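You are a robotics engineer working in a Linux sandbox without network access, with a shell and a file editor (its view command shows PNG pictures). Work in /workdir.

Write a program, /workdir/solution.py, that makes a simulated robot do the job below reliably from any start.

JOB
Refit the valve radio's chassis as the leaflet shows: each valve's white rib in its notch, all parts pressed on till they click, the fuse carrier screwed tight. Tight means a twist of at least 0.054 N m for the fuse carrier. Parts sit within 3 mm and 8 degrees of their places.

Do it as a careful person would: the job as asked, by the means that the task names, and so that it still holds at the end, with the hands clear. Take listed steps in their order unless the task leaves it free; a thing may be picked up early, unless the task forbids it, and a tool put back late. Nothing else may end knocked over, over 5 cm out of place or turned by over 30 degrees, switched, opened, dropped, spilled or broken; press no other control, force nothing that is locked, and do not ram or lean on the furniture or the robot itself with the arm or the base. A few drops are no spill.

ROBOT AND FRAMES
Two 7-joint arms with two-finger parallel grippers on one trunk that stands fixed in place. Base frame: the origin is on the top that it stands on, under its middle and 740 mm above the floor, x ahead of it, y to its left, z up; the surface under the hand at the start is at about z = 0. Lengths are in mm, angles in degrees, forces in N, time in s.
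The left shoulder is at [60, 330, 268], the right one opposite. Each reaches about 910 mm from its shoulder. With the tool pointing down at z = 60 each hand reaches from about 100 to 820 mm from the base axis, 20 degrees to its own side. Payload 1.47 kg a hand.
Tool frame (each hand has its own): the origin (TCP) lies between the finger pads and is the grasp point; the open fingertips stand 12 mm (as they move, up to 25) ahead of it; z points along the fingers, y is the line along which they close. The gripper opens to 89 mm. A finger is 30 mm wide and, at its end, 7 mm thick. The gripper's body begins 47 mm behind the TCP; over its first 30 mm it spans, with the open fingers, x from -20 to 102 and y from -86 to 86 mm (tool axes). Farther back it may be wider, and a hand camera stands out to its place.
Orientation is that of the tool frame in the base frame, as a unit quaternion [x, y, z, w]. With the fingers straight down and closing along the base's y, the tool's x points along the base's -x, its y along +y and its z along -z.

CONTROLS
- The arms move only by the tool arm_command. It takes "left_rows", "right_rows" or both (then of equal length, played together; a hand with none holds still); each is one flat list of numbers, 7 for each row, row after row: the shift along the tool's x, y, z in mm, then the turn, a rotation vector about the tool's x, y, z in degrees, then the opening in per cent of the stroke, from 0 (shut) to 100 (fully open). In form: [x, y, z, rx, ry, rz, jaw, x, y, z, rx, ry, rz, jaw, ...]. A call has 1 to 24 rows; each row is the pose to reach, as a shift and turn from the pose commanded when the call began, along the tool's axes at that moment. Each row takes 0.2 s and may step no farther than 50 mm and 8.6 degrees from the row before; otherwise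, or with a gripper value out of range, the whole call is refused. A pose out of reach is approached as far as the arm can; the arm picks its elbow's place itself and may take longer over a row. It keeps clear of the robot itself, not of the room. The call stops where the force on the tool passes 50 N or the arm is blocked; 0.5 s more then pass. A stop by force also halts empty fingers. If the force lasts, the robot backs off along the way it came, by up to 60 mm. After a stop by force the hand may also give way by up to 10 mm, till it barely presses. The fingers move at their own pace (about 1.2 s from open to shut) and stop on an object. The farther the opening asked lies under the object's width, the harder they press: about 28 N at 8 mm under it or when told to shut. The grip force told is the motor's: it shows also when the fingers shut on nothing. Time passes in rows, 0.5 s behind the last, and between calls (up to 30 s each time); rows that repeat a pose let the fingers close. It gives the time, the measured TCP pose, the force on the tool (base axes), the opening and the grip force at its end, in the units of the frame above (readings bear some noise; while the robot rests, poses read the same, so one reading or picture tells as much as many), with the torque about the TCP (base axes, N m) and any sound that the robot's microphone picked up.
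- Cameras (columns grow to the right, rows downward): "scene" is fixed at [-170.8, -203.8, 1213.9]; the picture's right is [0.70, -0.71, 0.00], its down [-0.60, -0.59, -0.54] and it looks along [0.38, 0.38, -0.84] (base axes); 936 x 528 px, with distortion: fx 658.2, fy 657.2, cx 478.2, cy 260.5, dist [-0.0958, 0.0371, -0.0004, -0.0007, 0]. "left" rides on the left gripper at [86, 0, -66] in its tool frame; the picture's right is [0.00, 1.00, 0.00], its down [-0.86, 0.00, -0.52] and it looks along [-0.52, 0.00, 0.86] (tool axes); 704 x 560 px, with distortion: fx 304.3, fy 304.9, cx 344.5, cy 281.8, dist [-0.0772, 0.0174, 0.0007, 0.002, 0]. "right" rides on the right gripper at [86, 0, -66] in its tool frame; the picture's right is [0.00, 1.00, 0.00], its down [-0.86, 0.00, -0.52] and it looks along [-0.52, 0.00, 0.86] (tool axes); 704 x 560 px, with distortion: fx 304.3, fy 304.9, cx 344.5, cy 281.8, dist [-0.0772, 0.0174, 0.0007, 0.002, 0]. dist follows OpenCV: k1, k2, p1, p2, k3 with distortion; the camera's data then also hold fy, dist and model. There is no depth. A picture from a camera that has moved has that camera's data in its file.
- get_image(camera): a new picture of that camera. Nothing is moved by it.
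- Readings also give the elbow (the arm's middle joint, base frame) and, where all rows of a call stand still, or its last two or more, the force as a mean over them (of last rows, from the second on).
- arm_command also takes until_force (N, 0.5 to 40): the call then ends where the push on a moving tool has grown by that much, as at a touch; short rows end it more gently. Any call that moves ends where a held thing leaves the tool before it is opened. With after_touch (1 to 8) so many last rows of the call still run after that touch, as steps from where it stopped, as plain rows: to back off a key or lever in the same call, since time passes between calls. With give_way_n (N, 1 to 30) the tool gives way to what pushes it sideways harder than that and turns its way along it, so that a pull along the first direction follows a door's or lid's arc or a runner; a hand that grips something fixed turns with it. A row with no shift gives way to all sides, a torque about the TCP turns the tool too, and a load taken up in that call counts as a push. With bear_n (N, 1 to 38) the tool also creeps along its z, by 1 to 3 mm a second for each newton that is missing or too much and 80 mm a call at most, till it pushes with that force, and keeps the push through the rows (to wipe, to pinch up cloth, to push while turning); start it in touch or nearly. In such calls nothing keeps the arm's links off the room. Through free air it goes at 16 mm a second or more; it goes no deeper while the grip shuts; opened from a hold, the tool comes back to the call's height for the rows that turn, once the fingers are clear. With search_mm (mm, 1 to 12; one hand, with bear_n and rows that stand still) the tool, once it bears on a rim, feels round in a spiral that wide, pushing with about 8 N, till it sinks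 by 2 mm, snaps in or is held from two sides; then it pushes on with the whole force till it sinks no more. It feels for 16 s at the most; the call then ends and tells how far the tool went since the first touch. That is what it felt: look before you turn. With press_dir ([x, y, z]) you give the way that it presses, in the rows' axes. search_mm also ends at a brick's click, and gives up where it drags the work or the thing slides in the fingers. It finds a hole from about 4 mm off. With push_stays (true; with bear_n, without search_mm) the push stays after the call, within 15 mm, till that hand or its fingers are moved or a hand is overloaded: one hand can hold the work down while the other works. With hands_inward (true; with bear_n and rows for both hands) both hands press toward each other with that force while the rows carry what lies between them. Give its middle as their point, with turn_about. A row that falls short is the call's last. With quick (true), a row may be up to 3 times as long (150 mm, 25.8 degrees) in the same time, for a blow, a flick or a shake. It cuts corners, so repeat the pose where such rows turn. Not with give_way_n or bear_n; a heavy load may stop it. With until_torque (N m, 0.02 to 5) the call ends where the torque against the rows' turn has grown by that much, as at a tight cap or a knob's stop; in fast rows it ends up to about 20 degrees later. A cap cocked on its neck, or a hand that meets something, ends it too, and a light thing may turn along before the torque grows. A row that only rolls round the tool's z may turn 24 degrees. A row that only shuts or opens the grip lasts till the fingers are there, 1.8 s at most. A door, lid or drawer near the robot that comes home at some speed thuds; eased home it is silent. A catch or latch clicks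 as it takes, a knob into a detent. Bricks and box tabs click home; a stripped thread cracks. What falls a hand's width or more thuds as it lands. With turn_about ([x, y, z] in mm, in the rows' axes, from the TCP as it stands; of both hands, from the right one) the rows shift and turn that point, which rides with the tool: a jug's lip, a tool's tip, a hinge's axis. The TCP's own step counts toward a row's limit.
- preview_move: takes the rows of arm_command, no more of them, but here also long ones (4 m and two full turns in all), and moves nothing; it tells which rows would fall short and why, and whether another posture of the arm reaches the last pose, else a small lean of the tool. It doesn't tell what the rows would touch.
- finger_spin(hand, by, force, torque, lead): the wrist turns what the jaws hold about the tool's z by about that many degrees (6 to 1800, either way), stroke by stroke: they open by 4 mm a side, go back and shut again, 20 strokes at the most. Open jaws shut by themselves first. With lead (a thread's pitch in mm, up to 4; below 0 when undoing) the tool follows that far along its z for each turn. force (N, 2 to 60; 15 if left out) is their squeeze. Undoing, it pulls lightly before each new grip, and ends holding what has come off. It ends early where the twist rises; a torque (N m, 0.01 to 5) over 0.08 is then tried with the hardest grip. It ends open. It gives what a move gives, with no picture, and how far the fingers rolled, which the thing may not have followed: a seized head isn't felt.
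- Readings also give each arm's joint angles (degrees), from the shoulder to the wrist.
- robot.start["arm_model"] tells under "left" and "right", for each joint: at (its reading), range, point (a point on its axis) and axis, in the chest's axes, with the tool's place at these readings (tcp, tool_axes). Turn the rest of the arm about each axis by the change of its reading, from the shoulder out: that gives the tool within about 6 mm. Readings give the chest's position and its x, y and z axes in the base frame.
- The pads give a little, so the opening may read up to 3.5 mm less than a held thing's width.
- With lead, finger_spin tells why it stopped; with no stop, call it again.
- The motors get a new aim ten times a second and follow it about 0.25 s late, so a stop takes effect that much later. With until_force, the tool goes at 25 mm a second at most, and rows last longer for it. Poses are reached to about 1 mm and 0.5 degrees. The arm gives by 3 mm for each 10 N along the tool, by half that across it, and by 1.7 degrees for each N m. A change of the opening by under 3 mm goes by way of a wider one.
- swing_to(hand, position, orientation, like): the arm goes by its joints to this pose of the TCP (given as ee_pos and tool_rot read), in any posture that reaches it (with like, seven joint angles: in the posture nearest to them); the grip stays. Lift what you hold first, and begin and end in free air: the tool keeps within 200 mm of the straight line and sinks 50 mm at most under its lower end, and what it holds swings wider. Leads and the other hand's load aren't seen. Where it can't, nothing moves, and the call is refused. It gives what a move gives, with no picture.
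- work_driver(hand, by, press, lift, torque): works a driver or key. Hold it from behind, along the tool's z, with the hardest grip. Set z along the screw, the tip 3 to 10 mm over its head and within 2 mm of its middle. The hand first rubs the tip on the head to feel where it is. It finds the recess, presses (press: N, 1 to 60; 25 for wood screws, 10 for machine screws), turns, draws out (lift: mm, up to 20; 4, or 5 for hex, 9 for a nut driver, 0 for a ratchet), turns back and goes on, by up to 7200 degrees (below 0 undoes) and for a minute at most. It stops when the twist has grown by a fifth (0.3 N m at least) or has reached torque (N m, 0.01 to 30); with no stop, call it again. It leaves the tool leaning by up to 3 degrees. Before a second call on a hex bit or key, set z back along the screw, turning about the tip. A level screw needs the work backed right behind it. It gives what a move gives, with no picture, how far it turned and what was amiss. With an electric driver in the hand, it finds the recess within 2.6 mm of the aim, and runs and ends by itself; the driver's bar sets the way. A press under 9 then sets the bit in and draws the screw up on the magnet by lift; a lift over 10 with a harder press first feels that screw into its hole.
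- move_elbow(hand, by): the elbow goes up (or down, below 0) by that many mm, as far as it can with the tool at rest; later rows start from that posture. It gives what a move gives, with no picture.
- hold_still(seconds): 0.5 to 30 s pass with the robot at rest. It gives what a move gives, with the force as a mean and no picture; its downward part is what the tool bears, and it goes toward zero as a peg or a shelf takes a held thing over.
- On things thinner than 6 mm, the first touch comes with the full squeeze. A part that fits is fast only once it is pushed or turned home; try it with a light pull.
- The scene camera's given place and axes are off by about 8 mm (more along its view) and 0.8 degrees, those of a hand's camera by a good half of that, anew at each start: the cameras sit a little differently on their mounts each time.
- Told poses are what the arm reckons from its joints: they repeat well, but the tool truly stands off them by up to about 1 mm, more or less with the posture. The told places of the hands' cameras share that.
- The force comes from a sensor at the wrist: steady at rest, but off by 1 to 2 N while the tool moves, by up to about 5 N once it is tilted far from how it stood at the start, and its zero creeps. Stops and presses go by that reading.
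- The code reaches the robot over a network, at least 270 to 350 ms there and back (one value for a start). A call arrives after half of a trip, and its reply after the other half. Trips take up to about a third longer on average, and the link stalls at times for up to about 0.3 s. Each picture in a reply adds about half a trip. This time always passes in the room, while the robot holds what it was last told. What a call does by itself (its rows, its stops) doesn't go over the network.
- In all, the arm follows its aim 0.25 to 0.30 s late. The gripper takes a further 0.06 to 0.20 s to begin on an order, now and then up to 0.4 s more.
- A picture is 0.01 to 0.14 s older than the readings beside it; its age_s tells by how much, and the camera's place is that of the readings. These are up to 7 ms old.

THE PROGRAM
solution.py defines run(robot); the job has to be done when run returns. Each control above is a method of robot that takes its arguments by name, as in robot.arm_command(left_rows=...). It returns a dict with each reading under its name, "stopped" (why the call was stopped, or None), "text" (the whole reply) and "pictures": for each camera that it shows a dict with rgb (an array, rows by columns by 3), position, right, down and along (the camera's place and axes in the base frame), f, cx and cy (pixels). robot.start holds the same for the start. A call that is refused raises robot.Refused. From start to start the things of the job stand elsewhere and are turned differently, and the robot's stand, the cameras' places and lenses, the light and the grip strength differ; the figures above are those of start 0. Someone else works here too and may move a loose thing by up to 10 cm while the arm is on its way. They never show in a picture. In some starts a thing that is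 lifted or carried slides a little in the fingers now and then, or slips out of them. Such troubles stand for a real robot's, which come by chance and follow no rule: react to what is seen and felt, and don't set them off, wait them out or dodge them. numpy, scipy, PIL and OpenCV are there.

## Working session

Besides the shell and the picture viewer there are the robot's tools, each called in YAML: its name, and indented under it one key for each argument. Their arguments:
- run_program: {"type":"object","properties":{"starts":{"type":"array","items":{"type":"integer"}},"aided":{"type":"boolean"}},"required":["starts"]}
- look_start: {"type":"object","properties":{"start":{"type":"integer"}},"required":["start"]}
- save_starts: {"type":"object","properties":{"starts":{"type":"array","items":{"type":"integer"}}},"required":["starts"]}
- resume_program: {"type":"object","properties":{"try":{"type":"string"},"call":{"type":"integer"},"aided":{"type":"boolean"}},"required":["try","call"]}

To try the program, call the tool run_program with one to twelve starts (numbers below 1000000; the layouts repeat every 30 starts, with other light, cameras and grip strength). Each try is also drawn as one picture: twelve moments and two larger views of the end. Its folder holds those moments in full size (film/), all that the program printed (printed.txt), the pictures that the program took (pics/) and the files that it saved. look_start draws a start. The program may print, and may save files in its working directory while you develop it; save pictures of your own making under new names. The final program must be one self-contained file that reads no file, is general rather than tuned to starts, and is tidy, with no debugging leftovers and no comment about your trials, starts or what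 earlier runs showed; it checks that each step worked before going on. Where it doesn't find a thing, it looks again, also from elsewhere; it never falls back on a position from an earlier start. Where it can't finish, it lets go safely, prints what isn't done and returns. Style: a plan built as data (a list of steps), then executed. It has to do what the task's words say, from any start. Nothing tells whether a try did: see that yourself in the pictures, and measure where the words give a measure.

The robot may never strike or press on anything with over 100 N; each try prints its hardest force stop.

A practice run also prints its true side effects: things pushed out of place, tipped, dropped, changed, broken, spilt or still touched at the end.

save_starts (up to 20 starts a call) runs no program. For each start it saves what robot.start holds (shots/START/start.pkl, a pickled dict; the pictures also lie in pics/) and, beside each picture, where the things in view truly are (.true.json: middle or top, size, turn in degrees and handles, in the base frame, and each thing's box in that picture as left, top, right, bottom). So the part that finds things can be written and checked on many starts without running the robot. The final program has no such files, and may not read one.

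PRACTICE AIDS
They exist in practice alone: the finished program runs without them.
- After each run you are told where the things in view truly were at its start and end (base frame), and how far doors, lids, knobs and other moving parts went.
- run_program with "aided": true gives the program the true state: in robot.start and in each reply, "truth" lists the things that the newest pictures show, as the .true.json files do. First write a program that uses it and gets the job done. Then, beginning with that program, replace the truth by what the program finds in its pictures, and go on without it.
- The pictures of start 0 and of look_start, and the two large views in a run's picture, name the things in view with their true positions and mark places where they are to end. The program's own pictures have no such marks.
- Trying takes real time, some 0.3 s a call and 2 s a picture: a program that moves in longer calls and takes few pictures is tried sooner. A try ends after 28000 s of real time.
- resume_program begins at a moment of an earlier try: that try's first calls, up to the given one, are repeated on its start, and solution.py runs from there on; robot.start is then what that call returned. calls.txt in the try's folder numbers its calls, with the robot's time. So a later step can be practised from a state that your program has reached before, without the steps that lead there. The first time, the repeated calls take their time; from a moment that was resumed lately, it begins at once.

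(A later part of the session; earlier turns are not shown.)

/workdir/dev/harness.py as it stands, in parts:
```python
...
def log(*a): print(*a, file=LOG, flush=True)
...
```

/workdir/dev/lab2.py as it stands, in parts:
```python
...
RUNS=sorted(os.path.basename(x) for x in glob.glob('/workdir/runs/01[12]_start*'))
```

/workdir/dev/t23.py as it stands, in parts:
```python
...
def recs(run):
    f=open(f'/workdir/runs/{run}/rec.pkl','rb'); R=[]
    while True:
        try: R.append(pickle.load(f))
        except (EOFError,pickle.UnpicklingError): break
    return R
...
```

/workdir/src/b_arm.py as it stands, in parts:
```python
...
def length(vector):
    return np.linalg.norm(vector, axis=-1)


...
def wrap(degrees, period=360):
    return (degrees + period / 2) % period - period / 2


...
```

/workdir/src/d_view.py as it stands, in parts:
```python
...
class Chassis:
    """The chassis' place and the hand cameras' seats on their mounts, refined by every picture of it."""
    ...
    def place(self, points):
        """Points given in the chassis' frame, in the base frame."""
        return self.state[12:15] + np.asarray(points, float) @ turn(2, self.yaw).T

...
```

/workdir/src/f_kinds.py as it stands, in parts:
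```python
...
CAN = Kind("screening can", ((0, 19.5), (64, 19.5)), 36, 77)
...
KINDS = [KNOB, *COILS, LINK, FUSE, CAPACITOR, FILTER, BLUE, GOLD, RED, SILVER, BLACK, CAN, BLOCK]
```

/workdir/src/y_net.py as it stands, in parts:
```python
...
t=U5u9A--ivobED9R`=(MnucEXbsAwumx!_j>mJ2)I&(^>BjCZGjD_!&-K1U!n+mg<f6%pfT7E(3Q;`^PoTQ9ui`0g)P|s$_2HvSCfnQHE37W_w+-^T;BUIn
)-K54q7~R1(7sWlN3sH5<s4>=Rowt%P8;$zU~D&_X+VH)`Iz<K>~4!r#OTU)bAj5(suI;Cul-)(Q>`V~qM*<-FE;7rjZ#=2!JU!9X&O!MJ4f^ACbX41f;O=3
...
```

```bash
cd /workdir; grep -n "pop" runs/0*/log.txt | cut -c1-260; awk '$1>=641 && $1<=649' runs/012_start101/log.txt | cut -c1-220; grep -h "finge" runs/012_start96/log.txt | cut -c1-900; grep -B6 -A4 "finge" runs/012_start96/log.txt | cut -c1-200
```

```text
runs/007_start38/log.txt:22:15 arm_c {} l 37.3 [278.2, 247.7, 84.2] F [0.0, 0.1, 0.3] M [-0.02, 0.0, 0.01] o 32.4 0.1  heard: pop
runs/007_start8/log.txt:65:49 arm_c {} r 111.4 [417.3, -9.4, 116.0] F [0.1, 0.2, 0.0] M [-0.02, 0.02, 0.0] o 26.0 0.1  heard: pop
runs/012_start101/log.txt:731:   647 arm_c l 1251.7  [275.5  58.9  97.9] F [-0.6  0.2 -0.1] M 0.01 -0.07 -0.01 o 38.4 0.1  heard: pop
runs/012_start90/log.txt:818:   773 arm_c l 1702.4 {'until_force': 4} [341.4 506.4 114.3] F [-0.3  1.5 -0.5] M -0.23 -0.04 -0.02 o 38.4 26.6 TOUCH; the commanded pose now lies on th heard: pop
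runs/012_start94/log.txt:391:   215 arm_c l 443.8 {'bear_n': 8, 'search_mm': 3} [308.8 309.1 105.2] F [ 0.9 -1.1  0.0] M 0.05 -0.06 -0.02 o 38.3 27.8 it sank and bears again, or is held from the left went: [-1.3, -3.0, -9.9] heard: pop, snap
runs/012_start95/log.txt:895:   785 arm_c l 1545.9 {'until_force': 4} [284.0 280.4 118.2] F [ 0.7 -0.5 -0.9] M 0.03 0.12 -0.03 o 38.7 24.9 TOUCH; the commanded pose now lies on th heard: pop
runs/012_start95/log.txt:917:   805 arm_c l 1587.1 {'bear_n': 8, 'search_mm': 3} [276.2 160.5 105.1] F [ 0.2 -1.2 -0.5] M 0.11 -0.05 -0.02 o 38.1 24.6 it sank and bears again, or is held from the left went: [-2.7, -0.6, -9.9] heard: pop, snap
runs/012_start96/log.txt:525:   469 arm_c l 936.2 {'bear_n': 8, 'search_mm': 3} [353.8  66.5 105.8] F [-0.7 -0.4  0.5] M -0.03 -0.02 -0.01 o 38.5 28.1 it sank and bears again, or is held from the left went: [-0.6, -0.2, -8.6] heard: pop
runs/012_start99/log.txt:586:   524 arm_c r 1068.5 {'bear_n': 8, 'search_mm': 3} [367.7  91.9 104.8] F [0.1 1.0 0.6] M -0.12 0.02 0.01 o 38.4 23.5 it sank and bears again, or is held from the right went: [-0.2, -2.7, -9.9] heard: pop, snap
   641 look l chassis 206/281 [0.5 1.5 0.5] held true-est(tool) [-2.0  0.1  0.5] yaw -8.5 tilt 0 cpu 0.2
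   642 arm_c l 1243.6  [277.8  59.9 115.2] F [-0.5  0.4 -0.4] M -0.01 -0.07 0.01 o 28.4 27.4 
   643 look l chassis 121/184 [0.2 1.4 0.5] held true-est(tool) [-1.5 -0.1  0.4] yaw -8.5 tilt 0 cpu 0.2
   644 arm_c l 1245.5  [277.5  58.7 115.6] F [-0.5  0.6  0.0] M -0.04 -0.06 0.0 o 28.4 28.1 
   645 arm_c l 1247.1 {'until_force': 4} [278.0  58.5 107.2] F [-0.8  0.5 -0.7] M -0.02 -0.08 0.0 o 28.4 28.3 TOUCH; the commanded pose now lies on th
   646 arm_c l 1250.2 {'bear_n': 8, 'search_mm': 3} [275.5  58.9  97.9] F [-0.2 -0.2  0.6] M -0.01 -0.03 0.01 o 28.4 27.7 it sank and bears again, or is held from the left went: [-1.9, 0.2, -8.3] heard: snap
   647 arm_c l 1251.7  [275.5  58.9  97.9] F [-0.6  0.2 -0.1] M 0.01 -0.07 -0.01 o 38.4 0.1  heard: pop
   648 arm_c l 1253.5  [275.0  59.4 182.6] F [-0.6  0.3 -0.2] M -0.01 -0.07 0.0 o 38.4 0.0 
   649 look l chassis 197/283 [0.4 1.7 0.4] target true-est [-0.7  1.3 -1.0] yaw -8.5 tilt 0 doubt 0.0 trust 0.0 UNSEEN cpu 0.2
   221 finge l 442.2 {'by': 360, 'force': 15, 'torque': 0.07, 'lead': 1.0} [416.4 -95.7 124.0] F [ 0.4 -0.1 -0.2] M 0.02 0.06 -0.01 o 28.3 0.1  fingers rolled: 360.0 strokes: 3
   222 finge l 478.7 {'by': 360, 'force': 15, 'torque': 0.07, 'lead': 1.0} [416.5 -96.2 122.5] F [ 0.3  0.2 -0.2] M -0.02 0.04 -0.01 o 28.3 0.0 the twist at the wrist rose to the torque asked for fingers rolled: 321.0 strokes: 5 stopped: the twist at the wrist rose to the torque asked for
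   215 swing l 407.4  [416.3 -96.2 171.6] F [ 0.1  0.3 -0.2] M -0.04 0.01 -0.01 o 18.7 27.0 
   216 look l chassis 225/259 [1.0 0.7 0.1] held true-est(tool) [-1.1 -0.2  0.2]  tilt 1 cpu 0.3
   217 arm_c l 410.7  [416.3 -95.6 139.0] F [0.1 0.3 0.0] M -0.05 0.02 -0.01 o 18.7 27.0 
   218 look l chassis 184/233 [1.0 0.8 0.1] held true-est(tool) [-0.8 -0.1 -0.2]  tilt 1 cpu 0.4
   219 arm_c l 412.8  [417.0 -95.1 138.7] F [ 0.2  0.0 -0.3] M 0.0 0.03 -0.01 o 18.7 27.4 
   220 arm_c l 414.9 {'until_force': 4} [416.5 -95.6 125.2] F [-0.1 -0.2  0.3] M 0.0 0.02 -0.01 o 18.7 27.5 TOUCH; the commanded pose now lies on th
   221 finge l 442.2 {'by': 360, 'force': 15, 'torque': 0.07, 'lead': 1.0} [416.4 -95.7 124.0] F [ 0.4 -0.1 -0.2] M 0.02 0.06 -0.01 o 28.3 0.1  fingers rolled: 360.0 strokes: 3
   222 finge l 478.7 {'by': 360, 'force': 15, 'torque': 0.07, 'lead': 1.0} [416.5 -96.2 122.5] F [ 0.3  0.2 -0.2] M -0.02 0.04 -0.01 o 28.3 0.0 the twist at the wrist rose to the torque asked for fing
   223 arm_c l 479.8  [416.5 -96.2 122.5] F [ 0.3  0.0 -0.1] M 0.0 0.04 -0.01 o 28.3 0.0 
   224 arm_c l 481.2  [416.4 -95.5 172.0] F [ 0.2 -0.1 -0.3] M 0.01 0.03 -0.01 o 28.3 0.1 
   225 look l chassis 101/145 [1.5 0.7 0.3] target true-est [ 0.1 -0.0 -2.0]  tilt 0 doubt 0.0 trust 0.0 UNSEEN cpu 0.5
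== pick white voltage link right [ 503.4 -298.4    0.0] pitch 8 cost 15 standing
```

```bash
cd /workdir; python3 dev/fits.py '012_*' screening | head -40; cat /tmp/l1.log /tmp/l2.log | tail -4; ls pics start0/pics
```

```text
start100 520 screening T(0.7,0.0,0.7|0,-0,1) P(1.0,-0.5,0.6|-0,3,7) P(1.0,-0.5,0.6|-1,4,10)
start100 540 screening T(0.5,-0.3,0.3|-0,0,1) P(1.6,-0.8,0.2|-1,2,7) P(1.7,-0.9,0.1|-3,3,12)
start100 560 screening T(0.8,1.1,0.8|0,0,1) P(1.8,1.2,0.8|-1,-1,7) P(1.9,1.3,0.8|-4,-1,12)
start101 750 screening T(0.7,0.5,7.8|0,0,-0) S(1.2,1.9,-0.9|-0,0,1)*
start101 769 screening T(0.7,-0.4,8.1|0,-0,-0) S(-2.9,-1.1,-1.6|1,-1,0)*
start102 435 screening T(0.5,0.5,9.4|0,1,0) S(0.2,0.9,0.9|1,-0,1)*
start102 454 screening T(0.1,-0.1,1.7|-0,0,2) P(0.7,0.0,0.9|-2,-2,8)*
start102 489 screening T(-0.3,0.1,10.8|-0,-0,0) S(2.4,0.1,0.6|1,-1,1)*
start90 772 screening T(-1.6,-0.8,9.8|0,-0,0)pop S(-0.8,-1.3,1.6|-1,-1,1) P(-0.5,-1.0,1.5|-4,-2,8) P(-0.5,-1.0,1.4|-6,-3,13)
start90 795 screening T(0.0,0.1,9.3|-0,0,-0) S(-0.9,0.1,0.9|-1,-0,0)*
start90 814 screening T(-0.2,0.4,10.5|-0,-0,1) S(-0.7,-1.6,0.4|0,-0,1)*
start91 445 screening T(-0.6,0.6,9.3|0,0,0) S(1.2,0.7,-0.5|1,0,1)*
start91 464 screening T(0.3,-0.1,-0.5|0,1,1) P(0.5,-0.2,-0.5|-2,4,9) P(0.7,-0.2,-0.5|-3,5,12)
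start91 486 screening T(0.4,-1.1,9.0|0,0,-0) S(0.6,1.4,-0.9|6,-3,6) P(0.6,1.4,-0.9|6,-3,8) P(0.7,1.5,-0.9|5,-4,13)
start92 693 screening T(0.6,-0.3,9.0|-0,0,-0) S(-0.6,1.4,0.1|-0,-1,0) P(0.6,1.2,-0.2|-3,-1,9) P(0.9,1.1,-0.3|-4,-2,12)
start92 715 screening T(0.9,-0.2,10.3|-0,-0,1) S(1.8,1.9,0.0|0,-1,1)*
start92 734 screening T(-0.5,0.2,10.2|0,-0,1) S(0.8,2.2,-0.4|-0,0,1) P(1.1,1.7,-0.3|-4,4,10) P(1.4,1.6,-0.4|-5,5,14)
start93 498 screening T(1.1,0.1,0.2|1,0,1) P(1.4,0.6,0.1|-0,-4,8) P(1.5,0.4,0.2|-0,-6,12)
start93 518 screening T(-0.6,0.4,0.5|0,0,1) P(-0.7,0.6,0.5|0,-3,9) P(-0.7,0.7,0.5|-0,-3,12)
start93 538 screening T(0.6,0.2,0.9|-1,-0,1) P(1.1,0.9,0.8|-1,-1,6) P(1.1,0.9,0.8|-2,-2,12)
start94 213 screening T(0.3,0.9,10.2|-0,0,1) S(-0.6,-2.4,0.2|1,-1,0)*pop
start94 232 screening T(0.9,-0.4,10.0|0,0,1) S(0.9,-3.1,0.1|0,-0,1) P(1.3,-3.3,-0.1|-0,-0,6) P(1.4,-3.4,-0.1|-3,1,12)
start94 256 screening T(-0.8,-0.1,11.1|0,0,1) S(0.9,-0.6,0.9|1,-1,0) P(1.4,-1.3,1.0|-2,2,9) P(1.4,-1.3,1.0|-4,2,11)
start95 784 screening T(0.9,-0.1,9.5|-0,0,-0)pop S(0.0,-0.6,0.2|-3,1,0)*
start95 803 screening T(-0.2,0.1,19.3|-0,-0,0) S(-2.1,-0.4,0.1|0,-0,1)*pop
start95 822 screening T(1.1,-0.2,10.0|-1,0,0) S(-0.4,0.9,-0.1|0,0,1)*
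start96 447 screening T(1.4,-0.9,0.0|0,-0,1) P(1.5,-1.0,0.0|-2,0,7) P(1.6,-1.1,0.0|-4,1,12)
start96 467 screening T(0.2,0.6,10.0|-0,0,0) S(0.3,0.1,0.7|-1,-1,1)pop P(-0.2,-0.4,0.2|-5,1,7)*
start96 487 screening T(-0.2,-0.3,10.0|0,0,1) S(-1.2,-1.5,-0.2|0,-0,1) P(-0.8,-2.3,-0.4|-2,3,9) P(-0.8,-2.4,-0.4|-3,4,14)
start97 67 screening T(-0.6,0.4,9.9|0,0,0) S(-2.0,-0.6,0.4|0,1,1)*
start99 479 screening T(0.4,-0.1,0.6|-1,0,1) P(0.5,-0.5,0.5|-2,3,9) P(0.4,-0.6,0.5|-2,5,12)
start99 499 screening T(-0.4,-0.9,0.8|1,-1,1) P(0.2,-1.7,0.5|-1,1,6) P(0.3,-1.9,0.5|-2,3,11)
start99 522 screening T(0.6,0.9,10.6|-0,-0,1) S(0.7,-1.2,0.4|-0,0,1)*pop
knob {'TS*': 25, 'T*': 4, 'TSPP*': 1}
coil {'TS*': 18, 'T*': 2}
carrier {'TSss': 7, 'TSssssF': 1, 'Tsss': 1, 'Tss': 1}
link {'TS*': 9, 'TSPPF': 2, 'F': 1, 'T*': 1}
capacitor {'TS*': 17, 'TSPPF': 29, 'TSP*': 2, 'F': 1}
filter {'TP*': 1, 'TS*': 17, 'T*': 3, 'TPPF': 1, 'TPP*': 1}
valve {'TS*': 37, 'T*': 16, 'TS*m': 1, 'TSPPF': 5}
23 [-0.69 -0.44  0.  ] 30
25 [0.69 0.12 0.  ] 28
27 [-0.12 -0.06  0.  ] 34
29 [0.25 0.75 0.  ] 41
pics:
sheet0.png
sheet1.png
sheet2.png
sheet3.png
sheet4.png
t.png
t2.png

start0/pics:
000_left.json
000_left.png
000_right.json
000_right.png
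000_scene.json
000_scene.png
```

```bash
cd /workdir/dev; cat > t29.py <<'E'
from t23 import *
for run in RUNS:
    R=recs(run); L=open(f'/workdir/runs/{run}/log.txt').read().split('== '); B=[b for b in L if b.startswith('fit screening')]; k=0
    for i,r in enumerate(R):
        if r['phase']=='fit' and not r['held'] and KINDS[r['fitted'][-1][0]] is CAN:
            b=[b for b in B if re.search(r'\b%d look'%r['call'],b)][0]; C=Chassis(); C.state=r['state']; s=C.place(r['fitted'][-1][1]); ts=[t for t in r['truth'] if length(np.array(t['centre'][:2])-s[:2])<12]
            print(run,r['fitted'][-1][1][0],'%-12s'%' '.join(re.findall('snap|pop',b)),'S' if 'search' in b else '-',[(t['name'].split()[0],(np.array(t['centre'])-s*(1,1,0)).round().astype(int).tolist(),round(wrap(t['yaw']-C.yaw)),t['tilt']) for t in ts])
E
OMP_NUM_THREADS=1 python3 t29.py
```

```text
011_start25 -135 snap         - [('red', [-1, -1, 83], 2, 0), ('screening', [-1, -1, 77], 177, 0)]
011_start25 -15 snap         - [('gold', [-1, 0, 83], -6, 0), ('screening', [-1, -1, 77], -172, 0)]
011_start25 105 snap         - [('blue', [-1, -1, 83], 5, 0), ('screening', [-1, 0, 77], -120, 0)]
011_start8 -135              - [('red', [0, 0, 83], 1, 0), ('screening', [1, -1, 77], -26, 0)]
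011_start8 -15 snap         S [('gold', [0, 0, 83], 5, 0), ('screening', [0, 0, 77], 48, 0)]
011_start8 105 snap         - [('screening', [0, 0, 77], 53, 0)]
012_start100 -135              - [('red', [0, 2, 83], 0, 0), ('screening', [-1, 2, 77], 133, 0)]
012_start100 -15              - [('gold', [-1, 2, 83], 1, 0), ('screening', [-1, 1, 77], 66, 0)]
012_start100 105              - [('screening', [-1, 2, 77], -140, 0), ('blue', [-1, 2, 83], 4, 0)]
012_start101 -135 snap         S [('red', [-1, -1, 83], 0, 0), ('screening', [-1, 0, 77], -47, 0)]
012_start101 -15 snap         S [('gold', [-1, 0, 83], -8, 0), ('screening', [-1, 0, 77], -14, 0)]
012_start101 105 snap         - [('screening', [-1, 0, 77], -65, 0), ('blue', [-1, 0, 83], -1, 0)]
012_start102 -135 snap         S [('red', [0, 1, 83], 0, 0), ('screening', [0, 1, 77], -77, 0)]
012_start102 -15 snap         - [('gold', [0, 1, 83], 0, 0), ('screening', [0, 1, 77], 63, 0)]
012_start102 105 snap         S [('blue', [-1, 1, 83], 1, 0), ('screening', [0, 1, 77], -118, 0)]
012_start90 -135 pop          S [('red', [-1, -2, 83], 0, 0), ('screening', [-1, -2, 78], -26, 0)]
012_start90 -15 snap         S [('screening', [-1, -2, 77], -95, 0), ('gold', [-1, -2, 83], 0, 0)]
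012_start90 105 snap         S [('blue', [-1, -2, 83], 0, 0), ('screening', [-1, -2, 77], 86, 0)]
012_start91 -135 snap         S [('screening', [1, 1, 77], 114, 0)]
012_start91 -15              - [('gold', [1, 1, 83], 1, 0), ('screening', [1, 1, 77], 114, 0)]
012_start91 105              S [('screening', [0, 2, 77], 134, 0), ('blue', [1, 1, 83], 1, 0)]
012_start92 -135              S [('red', [1, 2, 83], 1, 0), ('screening', [1, 3, 77], 103, 0)]
012_start92 -15 snap         S [('gold', [1, 2, 83], 0, 0), ('screening', [1, 2, 77], -54, 0)]
012_start92 105              S [('screening', [2, 2, 77], 79, 0), ('blue', [2, 2, 83], 0, 0)]
012_start93 -135              - [('red', [-1, 2, 83], 0, 0), ('screening', [-1, 2, 77], -166, 0)]
012_start93 -15              - [('screening', [-1, 1, 77], -121, 0), ('gold', [-1, 2, 83], 0, 0)]
012_start93 105              - [('screening', [0, 2, 77], 139, 0), ('blue', [-1, 2, 83], 1, 0)]
012_start94 -135 pop snap     S [('red', [1, 0, 83], 0, 0), ('screening', [1, 0, 77], 130, 0)]
012_start94 -15              S [('gold', [0, 0, 83], 1, 0), ('screening', [1, 0, 77], -102, 0)]
012_start94 105              S [('screening', [2, -1, 77], -104, 0), ('blue', [1, -1, 83], 1, 0)]
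012_start95 -135 pop snap     S [('red', [-2, 0, 83], 0, 0), ('screening', [-2, 0, 77], -99, 0)]
012_start95 -15 pop snap     S [('gold', [-2, 0, 83], 0, 0), ('screening', [-2, 0, 77], -48, 0)]
012_start95 105 snap         S [('blue', [-2, 0, 83], 1, 0), ('screening', [-2, 0, 77], -83, 0)]
012_start96 -135              - [('red', [0, 0, 83], 0, 0), ('screening', [0, 0, 77], 14, 0)]
012_start96 -15 pop snap     S [('gold', [0, 0, 83], 1, 0), ('screening', [0, 0, 77], 102, 0)]
012_start96 105              S [('screening', [0, 0, 77], -74, 0), ('blue', [0, 0, 83], 0, 0)]
012_start97 -15 snap         S [('screening', [0, 0, 77], -164, 0)]
012_start97 105 snap         - [('screening', [0, 0, 77], 7, 0)]
012_start99 -135              - [('red', [-1, 1, 83], 1, 0), ('screening', [-1, 1, 77], -115, 0)]
012_start99 -15              - [('gold', [-1, 1, 83], 0, 0), ('screening', [-1, 1, 77], -148, 0)]
012_start99 105 pop snap     S [('screening', [-1, 1, 77], 176, 0), ('blue', [0, 1, 83], 0, 0)]
```

```bash
cd /workdir; tail -n 5 /tmp/l1.log /tmp/l2.log; tail -n 8 /tmp/train4.log; ps aux | grep -E "python" | head; wc -c src/*
```

```text
==> /tmp/l1.log <==
24 [ 0.88 -0.62  0.  ] 36
26 [1.88 1.75 0.  ] 29
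28 [-0.06 -0.88  0.  ] 32
011_start25 212 211 {'left': array([0.38, 1.19, 0.  ]), 'right': array([0., 0., 0.])}
012_start100 174 173 {'left': array([-0.5 , -0.94,  0.  ]), 'right': array([0., 0., 0.])}

==> /tmp/l2.log <==
23 [-0.69 -0.44  0.  ] 30
25 [0.69 0.12 0.  ] 28
27 [-0.12 -0.06  0.  ] 34
29 [0.25 0.75 0.  ] 41
011_start8 253 253 {'left': array([-0.88, -0.5 ,  0.  ]), 'right': array([0.  , 0.94, 0.  ])}
agent     6078  0.0  0.0   4320  2676 ?        S    13:52   0:00 grep -E python
   526 src/a_head.py
  9387 src/b_arm.py
 10728 src/c_move.py
 14167 src/d_view.py
  2653 src/e_room.py
  2862 src/f_kinds.py
 16171 src/g_parts.py
  8662 src/h_bench.py
 11097 src/i_plan.py
  6700 src/j_scout.py
  9967 src/k_job.py
  1405 src/x_plan.py
 45409 src/y_net.py
139734 totaltail: cannot open '/tmp/train4.log' for reading: No such file or directory
```

```bash
cd /workdir; cat src/a_head.py src/b_arm.py src/c_move.py
```

```text
"""Refit the valve radio's chassis as the leaflet shows.

The job is the list PLAN. The hand cameras find the chassis and the loose parts; each part is then
picked up, brought over its place, pressed home and checked. Lengths are mm, angles degrees.
"""
import base64
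import heapq
import itertools
import math
import re
import zlib
from collections import namedtuple
from dataclasses import dataclass, field

import cv2
import numpy as np
from scipy.optimize import least_squares
from scipy.spatial.transform import Rotation

# ---------------------------------------------------------------- geometry

UP = np.array([0.0, 0.0, 1.0])


def turn(axis, degrees):
    """Rotation matrices about a coordinate axis (0, 1 or 2)."""
    angle = np.radians(np.asarray(degrees, float))
    i, j = (axis + 1) % 3, (axis + 2) % 3
    matrix = np.zeros(angle.shape + (3, 3))
    matrix[..., axis, axis] = 1
    matrix[..., i, i] = matrix[..., j, j] = np.cos(angle)
    matrix[..., j, i] = np.sin(angle)
    matrix[..., i, j] = -np.sin(angle)
    return matrix


def spin(vector):
    """The rotation matrix of a rotation vector in degrees."""
    return cv2.Rodrigues(np.radians(np.asarray(vector, float)))[0]


def spin_of(matrix):
    return Rotation.from_matrix(matrix).as_rotvec(degrees=True)


def length(vector):
    return np.linalg.norm(vector, axis=-1)


def unit(vector):
    return vector / np.maximum(length(vector), 1e-9)[..., None]


def wrap(degrees, period=360):
    return (degrees + period / 2) % period - period / 2


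def bearing(vector):
    return np.degrees(np.arctan2(vector[..., 1], vector[..., 0]))


def tool_axes(yaw, pitch):
    """The tool pointing down, its camera toward yaw + 180, leaning about the closing axis."""
    return turn(2, yaw) @ turn(1, pitch + 180)


# ---------------------------------------------------------------- the arms' shape

HANDS = ("left", "right")
OTHER = {"left": "right", "right": "left"}
SHOULDER = {"left": np.array([60.0, 330, 268]), "right": np.array([60.0, -330, 268])}
JOINT_SIGN = {"left": np.array([-1.0, 1, -1, -1, -1, 1, -1]), "right": np.array([1.0, 1, 1, -1, 1, 1, 1])}
JOINT_ZERO = np.array([0, 0, 0, 180.0, 0, 0, 0])
JOINT_LOW = np.array([-175.0, -116, -175, -3, -175, -95, -175])
JOINT_HIGH = np.array([175.0, 118, 175, 181, 175, 178, 175])
LINKS = (((0, 0, 0), 0), ((0, 0, 0), -90), ((0, -293, 0), 90), ((52.5, 0, 0), 90),
         ((77.5, -342.5, 0), 90), ((0, 0, 0), 90), ((76, 97, 0), -90))
FLANGE = 150.0
FULL_OPENING = 88.8

# Balls that cover the right arm: link, x, y, z in the link's frame, radius.
ARM_BALLS = np.array([
    (0, 0, 0, -240, 52), (0, 0, 0, -195, 48), (0, 0, 0, -150, 48), (0, 0, 0, -105, 48),
    (0, 0, 0, -55, 48), (0, 0, 0, 0, 52), (0, 0, 45, 0, 52), (0, 0, 88, 0, 50),
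    (1, 0, -55, 88, 48), (1, 0, -115, 80, 48), (1, 0, -130, 10, 50), (1, 0, -175, 0, 48),
    (2, 0, 0, -65, 48), (2, 15, 0, -20, 48), (2, 52, 0, 0, 50), (2, 52, -50, 0, 50),
    (3, 0, 0, 80, 48), (3, 40, -50, 78, 42), (3, 75, -90, 60, 46), (3, 77, -88, 0, 46),
    (3, 77, -140, 0, 44), (3, 77, -190, 0, 44),
    (4, 0, 25, -110, 34), (4, 0, 60, -60, 32), (4, 0, 55, 0, 42), (4, 0, 0, 0, 44),
    (5, 35, 0, -10, 44), (5, 76, -25, 0, 44), (5, 76, 20, 0, 44), (5, 76, 60, 0, 42)], float)
ARM_LINK = ARM_BALLS[:, 0].astype(int)
# Balls that cover the gripper's body and its camera: x, y, z in the tool frame, radius.
BODY_BALLS = np.array(
    [(x, y, -65, 18) for x in (-4, 16) for y in (-35, -12, 12, 35)]
    + [(0, y, z, 38) for y in (-14, 14) for z in (-100, -140)]
    + [(-46, y, z, 17) for y in (-9, 9) for z in (-92, -114)]
    + [(x, y, z, 15) for x, z in ((84, -82), (95, -76), (104, -96)) for y in (-10, 10)]
    + [(60, 0, -110, 14)], float)


def fingertip(opening):
    """How far the fingertips stand ahead of the TCP."""
    return -30.0 + math.sqrt(55.0 ** 2 - (opening / 2 - 9) ** 2)


def hand_balls(opening):
    """Balls that cover the whole gripper at this opening."""
    half, tip = opening / 2, fingertip(opening)
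    finger = [(x, half + y, tip - z, 3.5) for x in (-11.5, -4, 4, 11.5)
              for y, z in ((3.5, 3.5), (8.5, 12))]
    finger += [(x, half + 8, tip - z, 4) for x in (-11, 11) for z in (23, 34)]
    finger += [(x, half + 9, tip - 46, 8) for x in (-7, 7)]
    finger += [(0, half + 26, tip - 60, 9), (0, 45 + 0.37 * opening, tip - 70 - 0.1 * opening, 9)]
    finger = np.array(finger + [(4, 13 + 0.3 * opening, -48, 11)])
    return np.r_[BODY_BALLS, finger, finger * (1, -1, 1, 1)]


def link_frames(hand, joints):
    """Origins and axes of the seven links and of the tool, for any array of postures."""
    angles = np.asarray(joints, float) * JOINT_SIGN[hand] + JOINT_ZERO
    origin, axes, origins, frames = SHOULDER[hand], np.eye(3), [], []
    for i, (offset, twist) in enumerate(LINKS):
        origin = origin + axes @ np.array(offset, float)
        axes = axes @ turn(0, twist) @ turn(2, angles[..., i])
        origins.append(np.broadcast_to(origin, angles.shape[:-1] + (3,)))
        frames.append(axes)
    return np.stack(origins + [origin + FLANGE * axes[..., 2]], -2), np.stack(frames + [axes], -3)


def tool_pose(hand, joints):
    origins, frames = link_frames(hand, joints)
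    return origins[..., 7, :], frames[..., 7, :, :]


def carry_balls(balls, position, axes):
    """Balls given in a frame, put into the base frame."""
    centres = position[..., None, :] + balls[:, :3] @ np.swapaxes(axes, -1, -2)
    return np.concatenate([centres, np.broadcast_to(balls[:, 3:], centres.shape[:-1] + (1,))], -1)


def arm_balls(hand, joints):
    origins, frames = link_frames(hand, joints)
    offsets = ARM_BALLS[:, 1:4].copy()
    if hand == "left":
        offsets[np.arange(len(offsets)), 1 + ARM_LINK % 2] *= -1
    centres = origins[..., ARM_LINK, :] + (frames[..., ARM_LINK, :, :] @ offsets[..., None])[..., 0]
    return np.concatenate([centres, np.broadcast_to(ARM_BALLS[:, 4:], centres.shape[:-1] + (1,))], -1)


def ball_gap(some, others):
    """The least distance between two sets of balls."""
    a, b = some[..., :3], others[..., :3]
    squares = (a * a).sum(-1)[..., None] + (b * b).sum(-1)[..., None, :] - 2 * a @ np.swapaxes(b, -1, -2)
    return (np.sqrt(np.maximum(squares, 0)) - some[..., None, 3] - others[..., None, :, 3]).min((-1, -2))


def own_gap(arm, hand):
    """The least distance between the parts of one arm that can meet."""
    return np.min([ball_gap(hand, arm[..., :23, :]), ball_gap(arm[..., 22:, :], arm[..., :14, :]),
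                   ball_gap(arm[..., 19:22, :], arm[..., :10, :])], 0)


def postures(hand, position, axes):
    """All postures that reach the given poses, over a grid of last joint angles (NaN: none)."""
    last = np.arange(-171.0, 172, 3)
    position, axes = position[..., None, :], axes[..., None, :, :]
    wrist_axes = axes @ turn(2, -last) @ turn(0, 90)
    reach = position - FLANGE * axes[..., 2] - wrist_axes @ np.array([76.0, 97, 0]) - SHOULDER[hand]
    upper, fore, found = math.hypot(293, 52.5), math.hypot(342.5, 77.5), []
    with np.errstate(invalid="ignore", divide="ignore"):
        bend = np.arccos((length(reach) ** 2 - upper ** 2 - fore ** 2) / (2 * upper * fore))
        q4 = np.degrees(math.atan2(293, 52.5) + math.atan2(342.5, 77.5) - bend)
        elbow_axes = turn(0, 90) @ turn(2, q4)
        line3 = unit(np.array([52.5, 0, 293]) + elbow_axes @ np.array([77.5, -342.5, 0]))
        cos5 = -(elbow_axes[..., 1] * line3).sum(-1)
        side3 = -elbow_axes[..., 1] - cos5[..., None] * line3
        line = unit(reach)
        cos6 = (wrist_axes[..., 2] * line).sum(-1)
        side6 = unit(wrist_axes[..., 2] - cos6[..., None] * line)
        swivel = (-cos5 / length(side3) * cos6 / np.sqrt(1 - cos6 ** 2))[..., None]
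        frame3 = np.stack([line3, unit(side3), np.cross(line3, unit(side3))], -2)
        for branch in (1, -1):
            side = swivel * side6 + branch * np.sqrt(1 - swivel ** 2) * np.cross(line, side6)
            top = np.stack([line, side, np.cross(line, side)], -1) @ frame3
            rest = np.swapaxes(top @ elbow_axes @ turn(0, 90), -1, -2) @ wrist_axes
            q5, q6 = np.arctan2(rest[..., 0, 2], -rest[..., 1, 2]), np.arctan2(rest[..., 2, 0], rest[..., 2, 1])
            for flip in (1, -1):
                angles = (np.arctan2(flip * top[..., 1, 2], flip * top[..., 0, 2]),
                          flip * np.arccos(top[..., 2, 2].clip(-1, 1)),
                          np.arctan2(flip * top[..., 2, 1], -flip * top[..., 2, 0]),
                          np.radians(q4), q5, q6, np.radians(last) + 0 * q5)
                found.append((np.degrees(np.stack(angles, -1)) - JOINT_ZERO) * JOINT_SIGN[hand])
        found = np.concatenate(found, -2)
        found[~((found > JOINT_LOW + 3) & (found < JOINT_HIGH - 3)).all(-1)] = np.nan
    return found


def glide(hand, joints, shift, steps=4):
    """The postures along a straight move of the tool, by least joint motion (NaN: out of reach)."""
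    joints = np.array(joints, float)
    start, axes = tool_pose(hand, joints)
    way = []
    for k in range(1, steps + 1):
        for _ in range(3):
            origins, frames = link_frames(hand, joints)
            hinges = frames[..., :7, :, 2] * JOINT_SIGN[hand][:, None]
            rates = np.concatenate([np.cross(hinges, origins[..., 7:, :] - origins[..., :7, :]), 200 * hinges], -1)
            error = np.concatenate([start + shift * k / steps - origins[..., 7, :],
                                    100 * np.cross(frames[..., 7, :, :], axes, axis=-2).sum(-1)], -1)
            effort = np.linalg.solve(np.swapaxes(rates, -1, -2) @ rates + 20 * np.eye(6), error[..., None])
            joints = joints + np.degrees(rates @ effort)[..., 0].clip(-20, 20)
        good = (length(error) < 2) & ((joints > JOINT_LOW + 2) & (joints < JOINT_HIGH - 2)).all(-1)
        way.append(np.where(good[..., None], joints, np.nan))
    return np.stack(way, -2)


# ---------------------------------------------------------------- moving clear of the room

class Trouble(Exception):
    """A step did not go as planned."""


class NoWay(Trouble):
    """An arm finds no clear way to a posture."""


Prism = namedtuple("Prism", "x y half_x half_y yaw top rounding bottom lean")


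def prism(centre, half, yaw, top, rounding=0.0, bottom=-1000.0, lean=0.0):
    """An obstacle whose footprint is a rectangle widened by a radius; it may lean along its own x."""
    return Prism(centre[0], centre[1], half[0], half[1], yaw, top, rounding, bottom, lean)


def prism_gaps(balls, prisms):
    """The distance of each ball from the nearest of the prisms."""
    x, y, half_x, half_y, yaw, top, rounding, bottom, lean = np.asarray(prisms, np.float32).T
    balls = balls.astype(np.float32)
    cos, sin = np.cos(np.radians(yaw)), np.sin(np.radians(yaw))
    dx, dy, z = balls[..., 0:1] - x, balls[..., 1:2] - y, balls[..., 2:3]
    a, b = (abs(dx * cos + dy * sin - lean * z) - half_x) / np.hypot(1, lean), abs(dy * cos - dx * sin) - half_y
    side, above = beyond(a, b) - rounding, np.maximum(z - top, bottom - z)
    return beyond(side, above).min(-1) - balls[..., 3]


def beyond(a, b):
    """The distance from a corner, given those from its two faces."""
    return np.sqrt(np.maximum(a, 0) ** 2 + np.maximum(b, 0) ** 2) + np.minimum(np.maximum(a, b), 0)


def tool_gap(balls, prisms):
    """The room that a gripper has to spare among prisms on the table; its body wants more than its fingers."""
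    gaps = np.minimum(prism_gaps(balls, prisms), balls[..., 2] - balls[..., 3])
    gaps[..., :len(BODY_BALLS)] -= 4
    return gaps.min(-1)


def posture_cost(joints):
    """How awkward a posture is: twisted, folded over at the wrist or near a joint's end."""
    room = np.minimum(joints - JOINT_LOW, JOINT_HIGH - joints)
    return (0.25 * abs(joints[..., 2]) + 0.25 * abs(joints[..., 4]) + 0.5 * np.maximum(10 - joints[..., 5], 0)
            + np.maximum(15 - room, 0).sum(-1))


def swing_time(start, goal):
    return 1.5 + abs(goal - start).max(-1) / 55


class Arms:
    """Both arms: their last readings, straight moves, and swings that keep clear of the room."""

    def __init__(self, robot):
        self.robot = robot
        self.reply = robot.start
        self.aim = {hand: self.pose(hand) for hand in HANDS}
        self.jaw = {hand: FULL_OPENING for hand in HANDS}
        self.load = {hand: np.zeros((0, 4)) for hand in HANDS}
        self.sounds = []

    def pose(self, hand):
        return (np.array(self.reply[hand + "_ee_pos"], float),
                Rotation.from_quat(self.reply[hand + "_tool_rot"]).as_matrix())

    def joints(self, hand):
        return np.array(self.reply[hand + "_joint angles"], float)

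    def opening(self, hand):
        return self.reply[hand + "_opening"]

    def force(self, hand):
        return np.array(self.reply[hand + "_wrist_force"], float)

    def balls(self, hand, joints=None, laden=True):
        """Balls that cover an arm with its gripper and load, as it stands or in another posture."""
        joints = self.joints(hand) if joints is None else joints
        gripper = np.r_[hand_balls(self.opening(hand)), self.load[hand][:None if laden else 0]]
        return np.concatenate([arm_balls(hand, joints), carry_balls(gripper, *tool_pose(hand, joints))], -2)

    def note(self, reply):
        self.reply = reply
        for line in re.findall(r"heard: (.*)", reply["text"]):
            self.sounds += re.findall(r"\w+", line)
        return reply["stopped"]

    def move(self, hand, position=None, axes=None, jaw=None, step=45.0, dwell=0, **options):
        """Go straight to a pose; returns why the move was stopped, or None."""
        self.jaw[hand] = self.jaw[hand] if jaw is None else min(max(jaw, 0.0), FULL_OPENING)
        position = self.aim[hand][0] if position is None else np.asarray(position, float)
        axes = self.aim[hand][1] if axes is None else axes
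        while True:
            origin, frame = self.aim[hand]
            change = np.r_[(position - origin) @ frame, spin_of(frame.T @ axes)]
            count = max(1, math.ceil(max(length(change[:3]) / step, length(change[3:]) / 8) - 1e-6))
            done = min(count, 24 - dwell)
            rows = [float(value) for k in [*range(1, done + 1)] + [done] * dwell
                    for value in (*(change * k / count), 100 * (self.jaw[hand] / FULL_OPENING))]
            stopped = self.note(self.robot.arm_command(**{hand + "_rows": rows}, **options))
            change *= done / count
            self.aim[hand] = (origin + frame @ change[:3], frame @ spin(change[3:]))
            astray = length(self.pose(hand)[0] - self.aim[hand][0]) > 8
            if stopped or astray or "bear_n" in options:
                self.aim[hand] = self.pose(hand)
                return stopped or ("fell short" if astray and "bear_n" not in options else None)
            if done == count:
                return None

    @staticmethod
    def gaps(hand, joints, obstacles, gripper, others):
        """Room to spare in these postures: to the obstacles, within the arm, to the other arm."""
        arm, tool = arm_balls(hand, joints), carry_balls(gripper, *tool_pose(hand, joints))
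        outer = np.minimum(prism_gaps(arm[..., 6:, :], obstacles).min(-1) - 10, tool_gap(tool, obstacles))
        return np.stack([outer, own_gap(arm, tool), ball_gap(np.concatenate([arm[..., 6:, :], tool], -2), others)], -1)

    @staticmethod
    def waypoints(hand, ends, scatter):
        """The two ends of a swing, and postures that it may go by."""
        shifted = [glide(hand, ends, np.array(shift))[:, -1]
                   for shift in ((0, 0, 90), (0, 0, 200), (-60, -60, 50), (70, 0, 60))]
        nodes = shifted + [ends + (q1, 0, 0, 0, 0, 0, 0) for q1 in (-20, 20)]
        for share, (q2, q4) in itertools.product((0, 0.25, 0.5, 0.75, 1), ((-10, 115), (-25, 125), (5, 100))):
            q1, q7 = ((1 - share, share) @ ends)[[0, 6]]
            nodes.append([(q1, q2, 0, q4, 0, 180 - q4 - q2, q7)])
        nodes.append(((0.65, 0.35), (0.35, 0.65)) @ shifted[1])
        nodes.append([(*node[:6], q7) for node in shifted[1] for q7 in ends[:, 6]])
        nodes = np.concatenate([ends] + nodes)
        if scatter:
            random = np.random.default_rng(scatter)
            nodes = np.r_[nodes, ends[np.arange(150) % 2] + random.normal(0, scatter, (150, 7))]
        sound = ((nodes > JOINT_LOW + 2) & (nodes < JOINT_HIGH - 2)).all(-1)
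        return np.r_[ends, nodes[2:][sound[2:]]]

    def route(self, hand, goal, obstacles, barred=(), scatter=0):
        """Postures to swing through to the goal, or None where there is no clear way."""
        others, gripper = self.balls(OTHER[hand]), np.r_[hand_balls(self.opening(hand)), self.load[hand]]
        nodes = self.waypoints(hand, np.array([self.joints(hand), goal]), scatter)
        wanted = np.array([20.0, 30, 45])
        spare = self.gaps(hand, nodes, obstacles, gripper, others)
        usable = [i for i in range(len(nodes)) if i < 2 or (spare[i] >= wanted).all()]

        def clear(i, j):
            if any(abs(nodes[i] - a).max() < 8 and abs(nodes[j] - b).max() < 8 for a, b in barred):
                return False
            share = np.linspace(0, 1, 4 + int(abs(nodes[j] - nodes[i]).max() / 4))[:, None]
            way = (1 - share) * nodes[i] + share * nodes[j]
            track = tool_pose(hand, way)[0]
            line = unit(track[-1] - track[0])
            along = ((track - track[0]) @ line).clip(0, length(track[-1] - track[0]))
            if (length(track - track[0] - along[:, None] * line).max() > 175
                    or track[:, 2].min() < min(track[0, 2], track[-1, 2]) - 38):
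                return False
            need = np.minimum(wanted, np.minimum(spare[i] - 3 + 60 * share, spare[j] - 3 + 60 * (1 - share)))
            return (self.gaps(hand, way, obstacles, gripper, others) >= need).all()

        queue, reached = [(0.0, 0.0, (0,))], set()
        while queue:
            _, cost, path = heapq.heappop(queue)
            last = path[-1]
            if last in reached or (len(path) > 1 and not clear(path[-2], last)):
                continue
            if last == 1:
                return nodes[list(path[1:])]
            reached.add(last)
            for node in usable:
                if node not in reached:
                    total = cost + swing_time(nodes[last], nodes[node])
                    rest = 0 if node == 1 else swing_time(nodes[node], goal)
                    heapq.heappush(queue, (total + rest, total, path + (node,)))
        return self.route(hand, goal, obstacles, barred, scatter + 12) if scatter < 24 else None

    def swing(self, hand, goal, obstacles):
        """Bring an arm into a posture by way of free air."""
        barred = []
        for _ in range(6):
            if abs(self.joints(hand) - goal).max() < 0.3:
                return
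            way = self.route(hand, goal, obstacles, barred)
            if way is None:
                break
            for joints in way:
                position, axes = tool_pose(hand, joints)
                try:
                    stopped = self.note(self.robot.swing_to(
                        hand=hand, position=position.tolist(), like=joints.tolist(),
                        orientation=Rotation.from_matrix(axes).as_quat().tolist()))
                except self.robot.Refused:
                    barred.append((self.joints(hand), joints))
                    break
                self.aim[hand] = self.pose(hand) if stopped else (position, axes)
                if stopped:
                    raise Trouble(f"the {hand} arm's swing was stopped: {stopped}")
            else:
                return
        raise NoWay(f"the {hand} arm finds no clear way")

    def settle(self, hand, positions, axes, obstacles, gripper, others, room=22, ranks=(0, 3, 7, 12, 20)):
        """For each pose the handiest clear posture and its cost (infinite: there is none)."""
        found = postures(hand, positions, axes)
        costs = np.nan_to_num(posture_cost(found) + 2 * swing_time(self.joints(hand), found), nan=np.inf)
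        order = np.argsort(costs, -1)[:, ranks]
        found, costs = np.take_along_axis(found, order[..., None], 1), np.take_along_axis(costs, order, 1)
        real = np.isfinite(costs)
        if real.any():
            spare = self.gaps(hand, found[real], obstacles, gripper, others)
            costs[real] += np.where((spare >= (room, 30, 45)).all(-1),
                                    np.maximum((22, 60, 80) - spare, 0) @ (1, 0.4, 0.2), np.inf)
        return found[np.arange(len(found)), costs.argmin(-1)], costs.min(-1)
```

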